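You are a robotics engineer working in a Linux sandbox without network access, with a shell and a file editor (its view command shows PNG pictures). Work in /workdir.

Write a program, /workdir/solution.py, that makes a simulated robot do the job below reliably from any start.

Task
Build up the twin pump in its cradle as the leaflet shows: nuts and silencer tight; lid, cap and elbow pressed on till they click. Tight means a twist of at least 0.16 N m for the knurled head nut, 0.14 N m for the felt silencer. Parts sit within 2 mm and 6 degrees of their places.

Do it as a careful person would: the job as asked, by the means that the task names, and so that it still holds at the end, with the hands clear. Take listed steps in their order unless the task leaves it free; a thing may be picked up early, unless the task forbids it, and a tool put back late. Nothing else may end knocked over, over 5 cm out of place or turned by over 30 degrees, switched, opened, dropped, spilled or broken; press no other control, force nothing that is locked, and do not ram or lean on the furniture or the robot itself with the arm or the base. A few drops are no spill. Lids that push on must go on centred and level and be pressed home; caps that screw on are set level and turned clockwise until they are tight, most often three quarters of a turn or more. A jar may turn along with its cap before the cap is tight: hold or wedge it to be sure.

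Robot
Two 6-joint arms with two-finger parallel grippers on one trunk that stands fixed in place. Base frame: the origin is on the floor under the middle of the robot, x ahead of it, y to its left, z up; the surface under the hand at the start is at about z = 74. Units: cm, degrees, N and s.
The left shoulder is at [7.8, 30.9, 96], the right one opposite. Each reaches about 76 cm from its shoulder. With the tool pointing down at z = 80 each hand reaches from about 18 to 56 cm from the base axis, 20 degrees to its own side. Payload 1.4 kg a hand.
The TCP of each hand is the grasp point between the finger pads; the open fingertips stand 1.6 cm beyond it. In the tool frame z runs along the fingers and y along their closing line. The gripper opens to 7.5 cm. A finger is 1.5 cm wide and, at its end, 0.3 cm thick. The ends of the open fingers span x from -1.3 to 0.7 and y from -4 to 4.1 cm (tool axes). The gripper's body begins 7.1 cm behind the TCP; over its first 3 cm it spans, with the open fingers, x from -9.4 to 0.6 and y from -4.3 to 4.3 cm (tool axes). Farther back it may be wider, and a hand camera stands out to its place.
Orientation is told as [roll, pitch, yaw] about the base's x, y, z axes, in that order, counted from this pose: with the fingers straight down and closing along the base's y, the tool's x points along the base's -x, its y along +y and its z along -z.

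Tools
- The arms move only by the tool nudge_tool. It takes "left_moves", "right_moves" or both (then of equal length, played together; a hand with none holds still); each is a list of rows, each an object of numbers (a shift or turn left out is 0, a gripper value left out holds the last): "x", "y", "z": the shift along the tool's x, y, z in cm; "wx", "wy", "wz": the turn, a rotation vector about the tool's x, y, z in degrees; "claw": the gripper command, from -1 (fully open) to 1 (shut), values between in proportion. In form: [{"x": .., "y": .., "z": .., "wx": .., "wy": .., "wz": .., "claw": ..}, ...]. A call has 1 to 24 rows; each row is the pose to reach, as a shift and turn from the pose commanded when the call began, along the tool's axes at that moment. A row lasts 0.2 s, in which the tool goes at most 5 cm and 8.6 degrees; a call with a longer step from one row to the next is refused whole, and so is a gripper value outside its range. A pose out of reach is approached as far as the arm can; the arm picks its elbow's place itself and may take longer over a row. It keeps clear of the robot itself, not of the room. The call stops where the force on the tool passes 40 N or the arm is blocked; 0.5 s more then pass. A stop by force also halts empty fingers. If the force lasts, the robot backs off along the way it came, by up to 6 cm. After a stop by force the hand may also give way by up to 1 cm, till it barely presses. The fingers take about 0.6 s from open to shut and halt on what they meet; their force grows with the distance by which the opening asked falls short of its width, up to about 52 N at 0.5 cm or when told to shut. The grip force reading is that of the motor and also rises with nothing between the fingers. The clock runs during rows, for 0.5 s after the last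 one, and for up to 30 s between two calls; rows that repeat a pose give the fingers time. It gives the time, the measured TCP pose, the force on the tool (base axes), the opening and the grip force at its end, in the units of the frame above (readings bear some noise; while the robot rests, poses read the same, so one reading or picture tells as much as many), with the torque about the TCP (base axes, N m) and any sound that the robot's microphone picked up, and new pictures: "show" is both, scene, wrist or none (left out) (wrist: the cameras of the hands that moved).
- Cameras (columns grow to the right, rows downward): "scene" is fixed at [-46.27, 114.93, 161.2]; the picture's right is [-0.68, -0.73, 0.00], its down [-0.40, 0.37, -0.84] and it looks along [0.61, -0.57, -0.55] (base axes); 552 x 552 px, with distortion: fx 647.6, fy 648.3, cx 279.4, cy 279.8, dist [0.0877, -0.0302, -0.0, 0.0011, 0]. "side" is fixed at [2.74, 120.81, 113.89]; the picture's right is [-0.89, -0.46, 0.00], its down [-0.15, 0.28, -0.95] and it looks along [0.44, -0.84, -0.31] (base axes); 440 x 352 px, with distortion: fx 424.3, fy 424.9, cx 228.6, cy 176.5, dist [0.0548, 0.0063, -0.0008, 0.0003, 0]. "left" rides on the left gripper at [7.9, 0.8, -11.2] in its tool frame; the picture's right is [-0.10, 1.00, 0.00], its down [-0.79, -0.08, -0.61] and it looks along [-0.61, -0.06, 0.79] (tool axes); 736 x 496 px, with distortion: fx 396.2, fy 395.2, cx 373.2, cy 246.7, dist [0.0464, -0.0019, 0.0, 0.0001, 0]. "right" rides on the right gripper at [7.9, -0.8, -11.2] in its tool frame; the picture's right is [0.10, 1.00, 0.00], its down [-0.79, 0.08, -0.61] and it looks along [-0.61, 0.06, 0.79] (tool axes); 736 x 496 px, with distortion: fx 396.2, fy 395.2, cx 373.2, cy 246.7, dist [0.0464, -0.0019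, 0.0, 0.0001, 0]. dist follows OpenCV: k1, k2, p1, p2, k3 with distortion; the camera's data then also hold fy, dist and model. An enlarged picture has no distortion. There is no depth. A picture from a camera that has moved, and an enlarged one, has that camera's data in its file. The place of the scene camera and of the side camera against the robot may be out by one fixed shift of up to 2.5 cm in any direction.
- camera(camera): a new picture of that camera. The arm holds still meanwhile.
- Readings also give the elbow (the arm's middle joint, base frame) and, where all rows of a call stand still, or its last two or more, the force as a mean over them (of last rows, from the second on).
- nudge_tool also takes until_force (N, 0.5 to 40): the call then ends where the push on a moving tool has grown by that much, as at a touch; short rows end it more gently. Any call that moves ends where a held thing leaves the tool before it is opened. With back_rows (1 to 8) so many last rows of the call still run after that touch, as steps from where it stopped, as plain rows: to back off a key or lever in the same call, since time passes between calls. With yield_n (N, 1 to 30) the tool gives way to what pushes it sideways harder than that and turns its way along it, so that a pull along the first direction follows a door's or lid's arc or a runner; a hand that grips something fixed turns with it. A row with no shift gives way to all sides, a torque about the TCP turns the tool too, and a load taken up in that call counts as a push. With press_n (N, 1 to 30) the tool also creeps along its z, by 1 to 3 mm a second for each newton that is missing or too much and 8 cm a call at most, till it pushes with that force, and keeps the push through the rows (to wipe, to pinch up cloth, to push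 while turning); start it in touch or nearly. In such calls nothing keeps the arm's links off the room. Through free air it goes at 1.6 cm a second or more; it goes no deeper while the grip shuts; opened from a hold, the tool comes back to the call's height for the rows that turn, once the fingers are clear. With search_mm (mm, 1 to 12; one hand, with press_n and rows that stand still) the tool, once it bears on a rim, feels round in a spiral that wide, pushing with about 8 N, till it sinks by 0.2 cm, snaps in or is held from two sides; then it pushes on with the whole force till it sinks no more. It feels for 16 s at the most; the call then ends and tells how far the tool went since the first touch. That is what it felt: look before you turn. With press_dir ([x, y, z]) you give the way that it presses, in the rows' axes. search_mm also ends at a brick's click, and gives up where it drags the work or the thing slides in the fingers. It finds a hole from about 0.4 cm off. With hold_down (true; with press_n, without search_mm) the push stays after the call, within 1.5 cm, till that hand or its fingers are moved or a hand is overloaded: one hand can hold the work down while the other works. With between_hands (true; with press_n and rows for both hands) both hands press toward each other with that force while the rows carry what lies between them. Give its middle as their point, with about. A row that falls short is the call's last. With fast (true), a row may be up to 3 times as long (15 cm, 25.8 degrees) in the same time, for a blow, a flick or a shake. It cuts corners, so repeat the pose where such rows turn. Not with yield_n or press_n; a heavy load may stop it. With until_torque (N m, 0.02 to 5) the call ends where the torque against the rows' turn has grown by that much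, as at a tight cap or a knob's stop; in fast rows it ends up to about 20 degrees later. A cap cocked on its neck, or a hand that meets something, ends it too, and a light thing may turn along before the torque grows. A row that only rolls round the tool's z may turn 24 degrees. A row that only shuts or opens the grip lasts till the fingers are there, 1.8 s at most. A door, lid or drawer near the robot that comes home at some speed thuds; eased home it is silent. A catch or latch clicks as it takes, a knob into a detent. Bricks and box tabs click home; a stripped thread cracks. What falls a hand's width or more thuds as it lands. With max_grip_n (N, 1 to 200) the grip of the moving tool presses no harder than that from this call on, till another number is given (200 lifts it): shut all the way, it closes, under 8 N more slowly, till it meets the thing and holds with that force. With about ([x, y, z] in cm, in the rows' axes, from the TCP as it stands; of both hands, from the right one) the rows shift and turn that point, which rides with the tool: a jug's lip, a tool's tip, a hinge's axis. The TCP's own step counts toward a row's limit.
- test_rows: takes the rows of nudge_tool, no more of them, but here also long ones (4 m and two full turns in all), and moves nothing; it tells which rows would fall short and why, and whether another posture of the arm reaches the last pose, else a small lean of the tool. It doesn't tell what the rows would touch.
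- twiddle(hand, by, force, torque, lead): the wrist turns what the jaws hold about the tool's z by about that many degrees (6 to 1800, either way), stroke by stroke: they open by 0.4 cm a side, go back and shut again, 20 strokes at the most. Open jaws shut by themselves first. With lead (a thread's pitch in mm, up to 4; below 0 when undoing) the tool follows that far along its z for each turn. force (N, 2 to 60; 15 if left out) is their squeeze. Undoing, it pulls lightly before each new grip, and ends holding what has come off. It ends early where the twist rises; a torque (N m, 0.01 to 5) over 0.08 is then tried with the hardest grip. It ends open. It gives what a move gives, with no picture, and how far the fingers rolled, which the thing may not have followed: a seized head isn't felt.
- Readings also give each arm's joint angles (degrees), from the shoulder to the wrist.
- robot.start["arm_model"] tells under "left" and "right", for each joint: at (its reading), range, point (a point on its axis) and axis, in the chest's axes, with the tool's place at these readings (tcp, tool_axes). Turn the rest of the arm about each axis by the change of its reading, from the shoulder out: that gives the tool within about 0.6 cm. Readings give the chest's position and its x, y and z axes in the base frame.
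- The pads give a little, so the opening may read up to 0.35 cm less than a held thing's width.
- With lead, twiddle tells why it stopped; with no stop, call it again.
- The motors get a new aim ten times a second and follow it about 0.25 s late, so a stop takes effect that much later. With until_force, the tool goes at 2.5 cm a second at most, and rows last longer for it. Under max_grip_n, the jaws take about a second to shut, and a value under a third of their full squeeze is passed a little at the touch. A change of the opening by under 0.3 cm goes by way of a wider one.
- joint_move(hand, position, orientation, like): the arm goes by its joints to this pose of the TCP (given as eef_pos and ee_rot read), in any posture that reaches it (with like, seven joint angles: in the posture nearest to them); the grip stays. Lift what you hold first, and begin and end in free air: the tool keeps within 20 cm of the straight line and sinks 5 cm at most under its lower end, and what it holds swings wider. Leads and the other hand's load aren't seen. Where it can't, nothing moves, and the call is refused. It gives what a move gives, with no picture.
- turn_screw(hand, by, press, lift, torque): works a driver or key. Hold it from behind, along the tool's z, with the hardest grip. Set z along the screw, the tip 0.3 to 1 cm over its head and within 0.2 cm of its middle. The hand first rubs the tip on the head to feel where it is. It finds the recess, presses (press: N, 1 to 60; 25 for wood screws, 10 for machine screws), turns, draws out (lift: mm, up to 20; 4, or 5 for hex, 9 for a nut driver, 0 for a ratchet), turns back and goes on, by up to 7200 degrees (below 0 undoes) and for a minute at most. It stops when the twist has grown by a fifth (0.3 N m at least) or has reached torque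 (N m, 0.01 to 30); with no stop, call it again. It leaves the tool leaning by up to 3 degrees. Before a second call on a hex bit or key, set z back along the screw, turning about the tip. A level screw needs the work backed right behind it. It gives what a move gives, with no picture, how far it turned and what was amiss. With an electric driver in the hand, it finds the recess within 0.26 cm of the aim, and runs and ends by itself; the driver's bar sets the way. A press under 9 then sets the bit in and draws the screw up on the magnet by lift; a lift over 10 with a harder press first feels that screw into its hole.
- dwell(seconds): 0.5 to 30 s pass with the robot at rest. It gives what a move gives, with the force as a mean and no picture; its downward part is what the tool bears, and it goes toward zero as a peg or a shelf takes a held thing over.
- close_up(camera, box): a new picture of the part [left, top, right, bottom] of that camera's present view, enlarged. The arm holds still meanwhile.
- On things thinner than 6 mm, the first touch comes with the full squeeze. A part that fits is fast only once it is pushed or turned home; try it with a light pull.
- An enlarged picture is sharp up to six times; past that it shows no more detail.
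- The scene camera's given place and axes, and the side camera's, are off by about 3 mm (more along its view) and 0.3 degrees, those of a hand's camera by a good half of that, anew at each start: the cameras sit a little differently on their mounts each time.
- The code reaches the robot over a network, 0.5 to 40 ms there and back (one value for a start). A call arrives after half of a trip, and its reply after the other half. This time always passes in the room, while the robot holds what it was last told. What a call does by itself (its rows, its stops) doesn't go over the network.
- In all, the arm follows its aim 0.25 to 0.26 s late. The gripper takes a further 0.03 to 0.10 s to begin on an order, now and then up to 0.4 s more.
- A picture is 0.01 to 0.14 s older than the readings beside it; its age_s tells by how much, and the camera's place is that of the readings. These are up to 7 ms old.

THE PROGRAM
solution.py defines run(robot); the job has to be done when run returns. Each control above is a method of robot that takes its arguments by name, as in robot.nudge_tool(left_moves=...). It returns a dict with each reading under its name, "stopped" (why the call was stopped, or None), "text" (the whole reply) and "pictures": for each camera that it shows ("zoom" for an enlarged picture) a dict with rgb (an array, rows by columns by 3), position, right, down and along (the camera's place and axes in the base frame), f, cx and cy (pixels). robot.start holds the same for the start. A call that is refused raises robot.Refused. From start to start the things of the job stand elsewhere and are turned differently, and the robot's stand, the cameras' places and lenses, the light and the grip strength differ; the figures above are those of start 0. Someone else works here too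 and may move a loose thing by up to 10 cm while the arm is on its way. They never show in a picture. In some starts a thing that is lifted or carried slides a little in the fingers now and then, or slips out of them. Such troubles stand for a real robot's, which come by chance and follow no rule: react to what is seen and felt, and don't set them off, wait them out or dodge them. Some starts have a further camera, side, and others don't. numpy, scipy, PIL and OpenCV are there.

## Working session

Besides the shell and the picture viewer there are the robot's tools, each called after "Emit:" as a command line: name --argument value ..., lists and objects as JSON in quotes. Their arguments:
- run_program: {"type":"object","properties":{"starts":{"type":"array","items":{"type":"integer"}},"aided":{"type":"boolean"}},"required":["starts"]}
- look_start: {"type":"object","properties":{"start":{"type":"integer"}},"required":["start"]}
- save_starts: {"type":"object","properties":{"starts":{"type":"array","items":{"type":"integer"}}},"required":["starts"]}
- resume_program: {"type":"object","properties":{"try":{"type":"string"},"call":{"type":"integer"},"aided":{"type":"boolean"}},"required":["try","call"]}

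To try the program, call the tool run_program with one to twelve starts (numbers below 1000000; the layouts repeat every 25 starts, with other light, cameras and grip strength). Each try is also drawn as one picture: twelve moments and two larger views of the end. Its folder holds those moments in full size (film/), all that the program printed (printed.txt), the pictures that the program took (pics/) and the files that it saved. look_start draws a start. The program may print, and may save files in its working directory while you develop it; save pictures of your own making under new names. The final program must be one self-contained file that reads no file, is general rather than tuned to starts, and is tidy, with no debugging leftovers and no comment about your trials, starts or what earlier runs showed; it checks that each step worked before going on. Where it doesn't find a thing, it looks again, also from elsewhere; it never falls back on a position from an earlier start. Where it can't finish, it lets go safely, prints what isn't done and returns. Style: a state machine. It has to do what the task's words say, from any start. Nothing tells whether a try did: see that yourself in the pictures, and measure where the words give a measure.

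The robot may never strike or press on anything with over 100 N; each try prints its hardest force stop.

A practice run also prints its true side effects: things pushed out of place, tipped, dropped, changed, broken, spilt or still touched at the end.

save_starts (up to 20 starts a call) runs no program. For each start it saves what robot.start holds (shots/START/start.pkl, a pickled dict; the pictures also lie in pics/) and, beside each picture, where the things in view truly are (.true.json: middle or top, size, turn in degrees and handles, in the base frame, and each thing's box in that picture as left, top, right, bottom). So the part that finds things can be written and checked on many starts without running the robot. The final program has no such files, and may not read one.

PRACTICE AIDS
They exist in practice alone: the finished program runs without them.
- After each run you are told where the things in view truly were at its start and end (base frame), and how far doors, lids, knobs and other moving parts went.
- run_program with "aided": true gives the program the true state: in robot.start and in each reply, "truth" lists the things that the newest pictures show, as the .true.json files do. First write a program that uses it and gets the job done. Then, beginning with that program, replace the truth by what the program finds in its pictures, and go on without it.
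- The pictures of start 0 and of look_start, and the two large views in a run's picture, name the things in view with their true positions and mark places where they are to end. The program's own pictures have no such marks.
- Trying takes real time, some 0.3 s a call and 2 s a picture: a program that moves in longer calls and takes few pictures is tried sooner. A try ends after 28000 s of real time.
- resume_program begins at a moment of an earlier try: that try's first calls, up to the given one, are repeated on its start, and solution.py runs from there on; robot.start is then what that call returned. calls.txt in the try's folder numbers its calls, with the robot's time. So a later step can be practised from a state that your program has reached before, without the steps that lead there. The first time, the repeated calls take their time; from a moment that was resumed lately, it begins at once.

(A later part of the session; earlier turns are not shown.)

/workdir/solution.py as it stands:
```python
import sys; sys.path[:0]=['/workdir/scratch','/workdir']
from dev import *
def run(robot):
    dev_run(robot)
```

```bash
cd /workdir && wc -l src/*.py && cat dev.py && ls runs | tail -12
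```

```text
01:00 wrote start_thread/screw/check/inspect/judge/retake/recover/set_down/give_up, new hook+closed-loop drag. TODO: blocker moving, toppled parts, build.py
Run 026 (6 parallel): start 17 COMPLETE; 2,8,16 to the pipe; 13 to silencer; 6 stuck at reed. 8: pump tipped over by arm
   105 src/a_base.py
   409 src/b_vision.py
   173 src/c_parts.py
   179 src/c_parts_kinds.py
   372 src/d_arm.py
    95 src/e_route.py
   198 src/f_bench.py
   441 src/g_hand.py
   488 src/h_job.py
  2460 total
"""dev wrapper: logs, checkpoints, overlays. solution.py = `from dev import *` + settings while developing"""
from load import *
import load, traceback, io
class Tap:
    def __init__(s,robot,count=0): s.r=robot; s.start=robot.start; s.Refused=robot.Refused; s.n=count; s.t=robot.start['time_s']; s.texts=open('texts.txt','w'); s.truth=None
    def __getattr__(s,name):
        def f(**kw):
            try: o=getattr(s.r,name)(**kw)
            finally: s.n+=1
            s.t=o.get('time_s',s.t)
            if name not in('camera','close_up'): s.texts.write('#%d %s %s\n%s\n'%(s.n,name,{k:(len(v) if 'moves' in k else v) for k,v in kw.items()},o['text'])); s.texts.flush()
            return o
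        return f
TAP=[None]; LOG=[None]
def log(*a):
    LOG[0].write('%4d %6.1f '%(TAP[0].n,TAP[0].t)+' '.join(np.array2string(x,precision=2,suppress_small=True,max_line_width=200) if isinstance(x,np.ndarray) else '%.2f'%x if isinstance(x,float) else str(x) for x in a)+'\n'); LOG[0].flush()
class P(pickle.Pickler):
    def persistent_id(s,o):
        if isinstance(o,Tap): return 'robot'
        if isinstance(o,Kind): return 'kind:'+o.name
        if o is load.HOLDER: return 'HOLDER'
        if o is load.STAND: return 'STAND'
class U(pickle.Unpickler):
    def persistent_load(s,i): return TAP[0] if i=='robot' else [k for k in KINDS if k.name==i[5:]][0] if i.startswith('kind') else getattr(load,i)
def wrapm(cls,name,after):
    old=getattr(cls,name)
    def new(s,*a,**k):
        r=old(s,*a,**k); after(s,r,*a,**k); return r
    setattr(cls,name,new)
NAMES={id(k.shape):k.name for k in KINDS}; QUIET=[0]
def fit_log(f,r,*a,**k):
    if QUIET[0] or not TAP[0]: return
    n=NAMES.get(id(f.shape),'pump' if len(f.shape.solids)>5 else 'other'); log('   fit',n,f.score,f.count,f.offset)
    os.makedirs('ov',exist_ok=True); cv2.imwrite('ov/%04d_%s.jpg'%(TAP[0].n,n.replace(' ','_')),overlay(f)[...,::-1],[1,85])
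wrapm(Fit,'run',fit_log)
_scan=Bench.scan
def scan(s,*a):
    QUIET[0]=1
    try: _scan(s,*a)
    finally: QUIET[0]=0
    if TAP[0]: log('   scan',len(s.loose))
Bench.scan=scan
wrapm(Arm,'settle',lambda s,r,goal,point=(0,0,0),*a,**k: log('   settle',r,s.miss(goal,point)))
wrapm(Arm,'grip',lambda s,r,w,*a,**k: log('   grip',float(w),'->',s.width,r[s.side+'_finger_force']))
def rel(s):
    if s.part is None: return (s.tool@[0,0,1.5,1])[:3]
    T=inverse(s.gauge.pump)@s.tool@s.hold; return np.r_[T[:3,3],turn_of(T@pose(yaw=-yaw_of(T)))[:2],yaw_of(T)]
wrapm(Hand,'sink',lambda s,r,d,*a: log('   sink',float(d),float(r),rel(s),s.force,s.clicks))
wrapm(Arm,'bear',lambda s,r,f,*a: log('   bear',f,rel(s),s.force,s.clicks))
def st(h,tag):
    r=h.reply; T=inverse(h.gauge.pump)@h.tool
    lag=h.aim-h.joints-h.sag; J=h.rates(h.TIPS); Jm=np.r_[J[:3]*np.degrees(1)/100,J[3:]]
    W=np.linalg.solve(Jm.T,lag*h.STIFFNESS)
    log(tag,(T@[0,0,1.5,1])[:3],'yaw %.1f'%(yaw_of(T@pose(rotation=DOWNWARD))),'lag',lag,'W',W[[0,1,2,5]],'tq %.2f'%r[h.side+'_ft_torque'][2],'F',h.force,'w %.2f'%h.width,(r['stopped'] or '')[:60],r['text'].partition('heard:')[2][:20].split('\n')[0])
wrapm(Hand,'swing',lambda s,r,*a,**k: st(s,'   swing'))
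wrapm(Hand,'see_hold',lambda s,r,*a: log('   hold',step_of(inverse(s.grasp.hold)@s.hold)))
_creep=Arm.creep
def creep(s,goal,point,scales,*a,**k):
    m=s.miss(goal,point); ch=s.best_change(m,point,scales); j=s.joints.copy(); a0=s.aim.copy(); _creep(s,goal,point,scales,*a,**k)
    with open('creep.txt','a') as f: f.write(json.dumps([TAP[0].n,s.side]+[x.round(3).tolist() for x in (m,ch,j,a0,s.aim,s.joints,s.miss(goal,point))])+'\n')
Arm.creep=creep
wrapm(Hand,'see_part',lambda s,r,p,d: log('   see',r,p.place,yaw_of(p.pose),'tips',carry(s.tool,s.TIPS)) if d==0.5 or not r else None)
wrapm(Hand,'see_seated',lambda s,r,p,*a: log('   seated',r,p.place,tilt_of(p.pose)))
def describe(job):
    p=job.plan
    if job.state=='approach' and p: return '%s %s at %s tilt %s cost %.1f -> %s'%(p.hand.side,p.part.kind.name,p.part.place[:2].round(1),p.grasp.tilt if p.grasp else '',p.cost,'seat' if p.then=='bring' else 'drag %s dip %.1f'%(p.target[:2].round(1),p.grasp.depth) if p.then=='drag' else p.target[:2,3].round(1))
    return ''
def dev_run(robot,resume=None,setup=None,until=None):
    """resume=(try folder, call)"""
    TAP[0]=Tap(robot,resume[1] if resume else 0); LOG[0]=open('log.txt','w'); os.makedirs('ck',exist_ok=True)
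    if resume:
        job=U(open('/workdir/runs/%s/ck/%d.pkl'%resume,'rb')).load()
    else: job=Job(TAP[0])
    if setup: setup(job)
    t0=time.process_time()
    while job.state:
        for h in job.hands: h.lens._slopes=h.lens._distances=h.lens._colours=None; h.lens.rgb=None; h.reply={k:v for k,v in h.reply.items() if k!='pictures'}
        P(open('ck/%d.pkl'%TAP[0].n,'wb')).dump(job)
        if until and until(job): break
        log(job.state.upper(),job.steps[0].kind.name if job.steps else '',describe(job),'cpu %.0f'%(time.process_time()-t0))
        n=len(job.bench.fitted)
        try: job.advance()
        except Exception: traceback.print_exc(); log(traceback.format_exc()); break
        if job.state in('recover','give_up'): log('TROUBLE',job.broken_off)
        if len(job.bench.fitted)>n: p=job.bench.fitted[-1]; log('FITTED',p.kind.name,np.r_[p.place,turn_of(p.pose@pose(yaw=-yaw_of(p.pose)))[:2],yaw_of(p.pose)])
    print('fitted',len(job.bench.fitted),'pump',job.bench.gauge.pump[:3,3] if job.bench.leaflets is not None else '')
    return job
024_start2
025_start16
025_start17
025_start2
025_start6
025_start8
026_start13
026_start16
026_start17
026_start2
026_start6
026_start8
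```

```bash
cd /workdir && cat src/h_job.py
```

```text
# ---------------------------------------------------------------- the job

class Step:
    """One part of the leaflet and its seat in the pump's frame."""

    def __init__(self, kind, x, y, z, yaw=0.0):
        self.kind, self.seat = kind, pose([x, y, z], yaw=yaw)
        self.clear = max(kind.lead + 1.5, 19.5 - z if abs(y) > 3 else 0)
        self.tilts = (0, 10, 20, 30, 40) if kind in (NUT, ELBOW, SILENCER) else (0, 10, 20)


def leaflet_steps():
    steps = [Step(CAPACITOR, 6, 0, 7.93), Step(LID, -4.5, 0, 10.1), Step(CAP, 6, 0, 13.47)]
    for kind, z in ((SLEEVE, 10.7), (PLATE, 13.96), (REED, 14.9), (GASKET, 14.9)):
        steps += [Step(kind, 0, y, z) for y in BANKS]
    steps += [Step(BLACK_HEAD, 0, 6, 15.2), Step(SILVER_HEAD, 0, -6, 15.2, 180)]
    steps += [Step(NUT, x, y, 17.3) for y in BANKS for x in STUDS]
    return steps + [Step(ELBOW, 0, -7.2, 16.63), Step(SILENCER, 0, 7.2, 16.66), Step(PIPE, 0, 0, 16.5)]


class Plan:
    """Which hand takes which part how, where it brings it, and the state that does so."""

    def __init__(self, cost, hand, part, grasp, target, then):
        self.cost, self.hand, self.part, self.grasp, self.target, self.then = cost, hand, part, grasp, target, then


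class Planner:
    """Finds ways to get a part to its seat: straight, by way of a place on the table, or after dragging it nearer."""

    TILTS = range(-30, 56, 5)

    def __init__(self, bench, fitter, step, failed=()):
        self.bench, self.fitter, self.hands, self.kind = bench, fitter, (fitter, fitter.other), step.kind
        self.failed = failed
        self.seatings = []
        seats, obstacles = self.kind.alike(step.seat), bench.obstacles()
        for grasp in self.kind.grasps(step.tilts):
            tools = withdrawn(grasp.tool(bench.gauge.pump @ seats), 1, 0.6)
            costs = fitter.rate(tools, grasp.loose, obstacles, 20, step.clear, 0.05)
            if self.kind.fastening == "screw":
                free = fitter.free_to_turn(grasp.hold, grasp.wide, pose(0.5 * UP) @ bench.gauge.pump @ seats, obstacles)
                room = np.cumprod([np.roll(free, k) for k in range(13)], 0).sum(0)
                costs += np.where(room > 3, 0.3 * (13 - room), np.inf)
            if np.isfinite(costs.min()):
                self.seatings.append((costs.min() + 0.04 * abs(grasp.tilt), grasp, seats[np.argmin(costs)]))

    def plan(self):
        """The best plan for any of the loose parts of the kind, or None."""
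        for way in (self.direct, self.staged, self.dragged) if self.seatings else ():
            plans = [plan for part in self.bench.loose if part.kind is self.kind
                     for plan in way(part, self.bench.obstacles(part))]
            if plans:
                return min(plans, key=lambda plan: plan.cost)
        return None

    def shunned(self, hand, part, grasp):
        """The added cost of a way that is like those which have gone wrong."""
        return 1.5 * sum(plan.hand is hand and abs(plan.grasp.tilt - grasp.tilt) < 4 and norm(plan.part.place - part.place) < 5
                         for plan in self.failed)

    def direct_costs(self, poses, obstacles):
        """For each pose of the part, the cost of seating it from there."""
        return np.min([cost + self.fitter.pick_costs(self.kind, grasp, poses, obstacles)[0]
                       for cost, grasp, _ in self.seatings], 0)

    def remoteness(self, poses):
        """How far each pose is beyond the fitter's easy reach."""
        return np.maximum(np.linalg.norm((poses[..., :3, 3] - self.fitter.chain.foot)[..., :2], axis=-1) - 42, 0)

    def direct(self, part, obstacles):
        for cost, grasp, seat in self.seatings:
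            cost += self.fitter.pick_costs(self.kind, grasp, part.level[None], obstacles)[0][0]
            if np.isfinite(cost):
                yield Plan(cost + self.shunned(self.fitter, part, grasp), self.fitter, part, grasp, seat, "bring")

    def places(self, hand, grasp, origin, obstacles):
        """Where a hand can set the part down: the poses, the way it holds the part in each, and the costs."""
        grid, free = self.bench.floor(2.0)
        room = obstacles.gaps(grid[free] + 0.5 * UP, self.kind.radius, 4.0)
        spots, room = upright_poses(grid[free], [0], TABLE)[room > 1.0], room[room > 1.0]
        far = np.linalg.norm((spots[:, :3, 3] - hand.chain.foot)[:, :2], axis=1)
        worth = room - 0.2 * self.remoteness(spots) - 0.2 * np.maximum(np.abs(far - 36 - 0.35 * grasp.tilt) - 8, 0)
        best = np.argsort(0.02 * np.linalg.norm(spots[:, :3, 3] - origin, axis=1) - worth)[:30]
        poses = upright_poses(spots[best, :3, 3], range(0, self.kind.period or 1, 20), TABLE)
        costs, ways = hand.pick_costs(self.kind, grasp, poses, obstacles)
        costs += 0.01 * np.linalg.norm(poses[:, :3, 3] - origin, axis=1)
        return (values[np.isfinite(costs)] for values in (poses, ways, costs))

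    def staged(self, part, obstacles):
        takes, halfway = [], []
        for hand, grasp in itertools.product(self.hands, self.kind.grasps(self.TILTS)):
            cost = hand.pick_costs(self.kind, grasp, part.level[None], obstacles)[0][0]
            if np.isfinite(cost):
                takes.append((cost + 0.03 * abs(grasp.tilt) + self.shunned(hand, part, grasp), hand, grasp))
        for cost, hand, grasp in sorted(takes, key=lambda take: take[0])[:6]:
            poses, ways, puts = self.places(hand, grasp, part.place, obstacles)
            if len(poses):
                totals = cost + puts + self.direct_costs(poses, obstacles)
                if np.isfinite(totals.min()):
                    return [Plan(totals.min(), hand, part, grasp, ways[np.argmin(totals)], "stage")]
                totals = cost + puts + 0.3 * self.remoteness(poses)
                if self.remoteness(poses[np.argmin(totals)]) < self.remoteness(part.pose) - 4:
                    halfway.append(Plan(totals.min() + 10, hand, part, grasp, ways[np.argmin(totals)], "stage"))
        return halfway

    def dragged(self, part, obstacles):
        kind = self.kind
        if part.rest or kind.rim is None:
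            return
        shifts = np.array([length * level_dir(angle) for angle in range(0, 360, 15) for length in (3, 5, 7, 10)])
        track = carry(part.level, kind.bulk) + shifts[:, None, None] * np.linspace(0, 1, 8)[:, None, None]
        gaps = obstacles.gaps(track, 0.0, 2.5).min(2)
        free = (gaps > np.minimum(gaps[:, :1] - 0.1, 1.0)).all(1) & (track[:, -1, :, 0].min(1) > Bench.NEAR_EDGE + 2)
        shifts, gaps = shifts[free], gaps[free]
        if not len(shifts):
            return
        ends = upright_poses(part.place + shifts, [yaw_of(part.pose)], TABLE)
        for hand in self.hands:
            if norm((part.place - hand.chain.foot)[:2]) > 78:
                continue
            later = np.min([hand.pick_costs(kind, grasp, ends, obstacles)[0] + 0.06 * grasp.tilt
                            for grasp in kind.grasps([0, 15, 30, 40])], 0)
            far = np.linalg.norm((ends[:, :3, 3] - hand.chain.foot)[:, :2], axis=1)
            totals = np.minimum(later, 6 + 0.3 * np.abs(far - 40)) + 0.05 * np.linalg.norm(shifts, axis=1) - 0.5 * gaps.min(1)
            best = np.inf
            for k in np.argsort(totals)[:40]:
                if totals[k] + 1.5 > best:
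                    break
                cost, hook = hand.hook(part, shifts[k], obstacles)
                if totals[k] + cost < best:
                    best = totals[k] + cost
                    yield Plan(best, hand, part, hook, shifts[k], "drag")


class Job:
    """The state machine. Each state is a method that returns the name of the next one."""

    MOVES, TROUBLES, STROKES = 24, 8, 24
    TIGHT = 0.42
    AT_THE_SEAT = ("insert", "start_thread", "screw", "release", "check", "inspect", "retake")

    def __init__(self, robot):
        self.robot = robot
        self.bench = Bench(Gauge())
        self.hands = [Hand(robot, side, self.bench) for side in ("left", "right")]
        for hand, other in zip(self.hands, self.hands[::-1]):
            hand.other = other
        self.steps = leaflet_steps()
        self.fitter = self.plan = self.broken_off = None
        self.moves, self.troubles, self.failed, self.fast = 0, 0, [], False
        self.state = "prepare"

    def run(self):
        while self.state:
            self.advance()

    def advance(self):
        try:
            self.state = getattr(self, self.state)()
        except (Trouble, self.robot.Refused) as trouble:
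            print("%s: %s" % (self.state, trouble))
            self.troubles += 1
            if self.state != "recover":
                self.broken_off = self.state
            self.state = "recover" if self.troubles <= self.TROUBLES else "give_up"

    @property
    def step(self):
        return self.steps[0]

    def lacking(self):
        """The kinds of which fewer parts are known than are still needed."""
        needed, known = [step.kind for step in self.steps], [part.kind for part in self.bench.loose]
        return [kind for kind in KINDS if known.count(kind) < needed.count(kind)]

    def use(self, hand):
        hand.other.park()
        return hand

    # -- getting to know the bench

    def prepare(self):
        for hand in self.hands:
            hand.leave(0, max(100 - hand.tool[2, 3], 1))
            hand.park()
            hand.find_mount()
        return "find_pump"

    def find_pump(self):
        for view, camera in self.overviews():
            fit = self.bench.find_pump(view, camera)
            if fit:
                self.bench.place_pump(camera @ fit.pose)
                self.bench.note_leaflet(view, self.bench.gauge.pump @ inverse(fit.pose), Shape())
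                return "calibrate"
        raise Trouble("the pump is not in sight")

    def overviews(self):
        """Pictures of the table with their cameras' poses: from the fixed cameras first, then from the hands."""
        for name in ("scene", "side"):
            if name in self.robot.start["pictures"]:
                view = View(self.robot.start["pictures"][name])
                yield view, view.stated
                view = View(self.robot.camera(camera=name)["pictures"][name])
                yield view, view.stated
        for hand in self.hands:
            for joints in self.use(hand).outlooks()[:6]:
                hand.travel(joints)
                yield hand.picture(), hand.camera

    def calibrate(self):
        """Learns each arm's errors by looking at the pump from several sides."""
        pump = self.bench.gauge.pump
        self.fitter = self.hands[0 if pump[1, 3] > 0 else 1]
        marks = carry(pump, np.r_[dots(11, (4, 8), (4, 3), (0, 0)), dots(18, (3.4, 6)), dots(1, (6, 11))])
        for hand in (self.fitter, self.fitter.other):
            postures = self.use(hand).outlooks(400)
            worth = np.sqrt(hand.sees(postures, marks, Shape(), 55.0)).sum(1)
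            seen = 0
            for _ in range(7):
                joints = postures[np.argmax(worth)]
                worth *= 1 - np.exp(-(np.linalg.norm(postures - joints, axis=1) / 60) ** 2)
                hand.travel(joints)
                seen += hand.see_pump(hand.picture(), None, 4, 2500)
                if seen == 3:
                    break
            else:
                raise Trouble("the pump doesn't show to the %s hand" % hand.side)
        return "survey"

    def survey(self):
        self.search(KINDS)
        self.bench.note_fixtures()
        return "choose"

    def search(self, kinds, near=None):
        """Looks over the table with both hands till no part of these kinds is lacking."""
        grid, free = self.bench.floor(2.0)
        cells = grid[free] + UP
        need = np.ones(len(cells)) if near is None else 0.02 + (np.linalg.norm(cells - near, axis=1) < 13)
        offers = {}
        for hand in self.hands:
            postures = hand.outlooks()
            offers[hand] = postures, hand.sees(postures, cells, self.bench.blinds())
        last = next((hand for hand in self.hands if hand is getattr(self.plan, "hand", None)), self.fitter.other)
        for _ in range(24):
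            wanted = [kind for kind in self.lacking() if kind in kinds]
            if not wanted:
                return
            gains = {hand: offers[hand][1] @ need * (1 if hand is last else 0.5) for hand in self.hands}
            last = max(self.hands, key=lambda hand: gains[hand].max())
            joints, values = (offer[np.argmax(gains[last])] for offer in offers[last])
            need *= 1 - 0.95 * np.sqrt(values)
            self.use(last).travel(joints, Arm.OPEN)
            view = last.picture()
            last.see_pump(view)
            self.bench.note_leaflet(view, last.camera, last.cover())
            self.bench.scan(view, last.camera, last.cover(), self.lacking())

    # -- planning

    def choose(self):
        if not self.steps:
            return "finish"
        kind = self.step.kind
        self.plan, self.moves = None, self.moves + 1
        if self.moves > self.MOVES:
            return "give_up"
        if not any(part.kind is kind for part in self.bench.loose):
            self.search([kind])
        self.plan = Planner(self.bench, self.fitter, self.step, self.failed).plan()
        if self.plan is None:
            self.bench.loose = [part for part in self.bench.loose if part.kind is not kind]
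            raise Trouble("no %s can be found and taken" % kind.name)
        return "approach"

    # -- moving parts

    def approach(self):
        plan, hand, part = self.plan, self.use(self.plan.hand), self.plan.part
        if plan.then != "drag":
            part.pose = hand.pick_costs(part.kind, plan.grasp, part.level[None], self.bench.obstacles(part))[1][0]
        hand.travel(hand.joints_for(withdrawn(plan.grasp.tool(part.level), 1.5, Hand.CLEAR)), plan.grasp.wide)
        if not hand.see_part(part, 0.6):
            self.failed.append(plan)
            self.bench.loose.remove(part)
            self.search([part.kind], part.place)
            return "choose"
        return "drag" if plan.then == "drag" else "take"

    def drag(self):
        self.plan.hand.drag(self.plan.part, self.plan.grasp, self.plan.target)
        return "choose"

    def take(self):
        self.plan.hand.pick(self.plan.part, self.plan.grasp)
        return self.plan.then

    def stage(self):
        self.plan.hand.put(self.plan.target)
        return "choose"

    def bring(self):
        hand, seat = self.fitter, self.plan.target
        hand.travel(hand.joints_for(shifted(self.bench.gauge.pump @ seat, self.step.clear * UP) @ inverse(hand.hold)))
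        view = hand.picture()
        hand.see_hold(view)
        hand.see_pump(view)
        return "insert"

    def insert(self):
        hand, seat, kind = self.fitter, self.plan.target, self.step.kind
        self.fast = False
        for _ in range(4):
            hand.settle(shifted(self.bench.gauge.pump @ seat, hand.over(seat) * UP) @ inverse(hand.hold),
                        hand.hold[:3, 3], 0.12, 0.5, 1.5, 3)
            hand.slide(shifted(self.bench.gauge.pump @ seat, (kind.lead + 0.6) * UP) @ inverse(hand.hold), 1.0)
            hand.line_up(seat, kind.lead + 0.45)
            clicks = hand.clicks
            hand.enter(seat, 0.6 if kind is GASKET else -0.6, 18 if kind.fastening == "click" else 7)
            if kind.fastening == "click":
                self.fast = hand.clicks > clicks
                if self.fast:
                    return "release"
            elif kind.fastening == "screw":
                if hand.over(seat) < kind.lead - 0.2:
                    return "start_thread"
            elif hand.over(seat) < (0.65 if kind is GASKET else 0.3):
                return "release"
            hand.leave(9, kind.lead + 1 - hand.over(seat), 0.8)
        raise Trouble("the %s doesn't go on" % kind.name)

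    def start_thread(self):
        """Turns the part into its thread before the fingers first let go of it."""
        hand, part, seat = self.fitter, self.plan.part, self.plan.target
        spot = shifted(self.bench.gauge.pump @ seat, hand.over(seat) * UP)
        yaws = hand.yaw_at(spot, hand.hold) - np.arange(0, 220, 5.0)
        free = hand.free_to_turn(hand.hold, hand.grasp.wide, upright_poses(spot[None, :3, 3], yaws, spot[2, 3]),
                                 self.bench.obstacles())
        hand.swing(spot, hand.hold, yaws[np.argmin(np.r_[True, free[3:], False]) + 1], 4.0,
                   push=hand.SCREW_PUSH, until_torque=0.3)
        hand.relax()
        hand.feel_hold()
        part.pose, hand.part = shifted(seat, hand.over(seat) * UP), None
        hand.grip(hand.grasp.loose, 2)
        hand.grip(hand.grasp.wide)
        return "screw"

    def screw(self):
        """Runs the part down stroke by stroke till it withstands a firm twist."""
        hand, part, seat, gauge = self.fitter, self.plan.part, self.plan.target, self.bench.gauge
        grasp, begin, end = hand.stroke_plan(part.kind, gauge.pump @ seat, self.bench.obstacles())
        spot = shifted(gauge.pump @ part.pose, 0.3 * UP)
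        goal = grasp.tool(pose(spot[:3, 3], yaw=np.clip(hand.yaw_at(spot, grasp.hold), end, begin)))
        if norm((goal - hand.tool)[:3, 3]) > 2:
            hand.travel(hand.joints_for(shifted(goal, (grasp.depth + 1.5) * UP)), grasp.wide)
        hand.slide(goal, 1.5)
        for _ in range(self.STROKES):
            hand.swing(shifted(gauge.pump @ part.pose, 0.3 * UP), grasp.hold, begin, 8.0)
            if not hand.see_seated(part, 50.0):
                raise Trouble("the %s doesn't show on its thread" % part.kind.name)
            height = (part.pose - seat)[2, 3]
            part.pose = shifted(seat, height * UP)
            spot = gauge.pump @ part.pose
            hand.settle(grasp.tool(pose(spot[:3, 3], yaw=begin)), hand.TIPS, 0.12, 0.1, 1.5, 4)
            hand.grip(0.0)
            self.fast = hand.wind(spot, grasp.hold, end, 8.0 if height > 0.18 else 4.0, self.TIGHT)
            hand.relax()
            hand.grip(grasp.wide)
            if self.fast:
                hand.leave(20, 4.0)
                return "check"
        raise Trouble("the %s doesn't get tight" % part.kind.name)

    def release(self):
        self.fitter.let_go(20, self.step.clear)
        return "check"

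    def check(self):
        """Looks whether the part sits as it should."""
        hand, part, seat, kind = self.fitter, self.plan.part, self.plan.target, self.step.kind
        hand.grip(min(self.plan.grasp.width + 3, Arm.OPEN))
        part.pose = seat
        if not hand.see_seated(part):
            return "inspect"
        return self.judge()

    def inspect(self):
        """Looks for the part on its seat from other sides."""
        hand, part, seat, pump = self.fitter, self.plan.part, self.plan.target, self.bench.gauge.pump
        postures = hand.outlooks()
        marks = carry(pump @ seat, part.kind.hull[part.kind.hull[:, 2] > part.kind.height / 2])
        for joints in postures[np.argsort(-hand.sees(postures, marks, self.bench.blinds(), 30.0).sum(1))[:3]]:
            hand.travel(joints, Arm.OPEN)
            part.pose = seat
            if hand.see_seated(part):
                return self.judge()
        print("the %s is not on its seat" % part.kind.name)
        return "choose"

    def judge(self):
        """Names the state that follows on seeing the part at its seat."""
        part, kind = self.plan.part, self.step.kind
        miss = inverse(self.plan.target) @ part.pose
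        placed = norm(miss[:2, 3]) < 0.3 and tilt_of(miss) < 6 and (not kind.period or abs(yaw_of(miss)) < 6)
        if kind.fastening == "screw" and placed and not self.fast:
            return "screw"
        if not placed or miss[2, 3] > 0.3 or kind.fastening and not self.fast:
            return "retake"
        self.bench.fitted.append(part)
        self.steps.pop(0)
        self.moves, self.troubles, self.failed = 0, 0, []
        return "choose"

    def retake(self):
        """Takes hold of a part that sits badly, to fit it anew."""
        hand, part, grasp, seat = self.fitter, self.plan.part, self.plan.grasp, self.plan.target
        print("the %s doesn't sit right" % part.kind.name)
        self.troubles += 2
        if self.troubles > self.TROUBLES:
            return "give_up"
        where = self.bench.gauge.pump @ part.pose
        hand.travel(hand.joints_for(shifted(grasp.tool(where), self.step.clear * UP)), grasp.wide)
        hand.slide(shifted(grasp.tool(where), 0.5 * UP), 1.0)
        hand.seize(part, grasp, where)
        hand.leave(20, max(part.kind.lead + 1 - hand.over(seat), 0.5), 0.8)
        return "insert"

    # -- trouble and the end

    def recover(self):
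        """Gets the hands clear, takes stock of what they hold, and names the state to go on with."""
        plan, dropped = self.plan, False
        for hand in self.hands:
            if hand.part and not hand.holds:
                hand.part, dropped = None, True
            hand.back_off()
        if self.broken_off in ("prepare", "find_pump", "calibrate", "survey"):
            return "find_pump" if self.broken_off == "calibrate" else self.broken_off
        if plan is None:
            return "choose"
        if plan.hand.part:
            again = plan not in self.failed and self.broken_off != "set_down"
            self.failed.append(plan)
            return plan.then if again else "set_down"
        if self.broken_off in self.AT_THE_SEAT:
            return "inspect"
        if dropped:
            self.bench.loose.append(plan.part)
        else:
            self.failed.append(plan)
        return "choose"

    def set_down(self):
        """Puts the held part on a free place of the table."""
        hand = self.plan.hand
        _, ways, costs = Planner(self.bench, self.fitter, self.step).places(hand, hand.grasp, hand.tool[:3, 3], self.bench.obstacles())
        if not len(ways):
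            raise Trouble("no place for the %s" % hand.part.kind.name)
        hand.put(ways[np.argmin(costs)])
        return "choose"

    def give_up(self):
        print("Not done: " + ", ".join(step.kind.name for step in self.steps))
        for hand in self.hands:
            try:
                if hand.holds:
                    hand.back_off()
                    self.set_down()
                hand.part = None
                hand.back_off()
                hand.park()
            except (Trouble, self.robot.Refused) as trouble:
                print("the %s hand stays where it is: %s" % (hand.side, trouble))
        return None

    def finish(self):
        for hand in self.hands:
            hand.park()
        print("The pump is built up.")
        return None


def run(robot):
    Job(robot).run()
```

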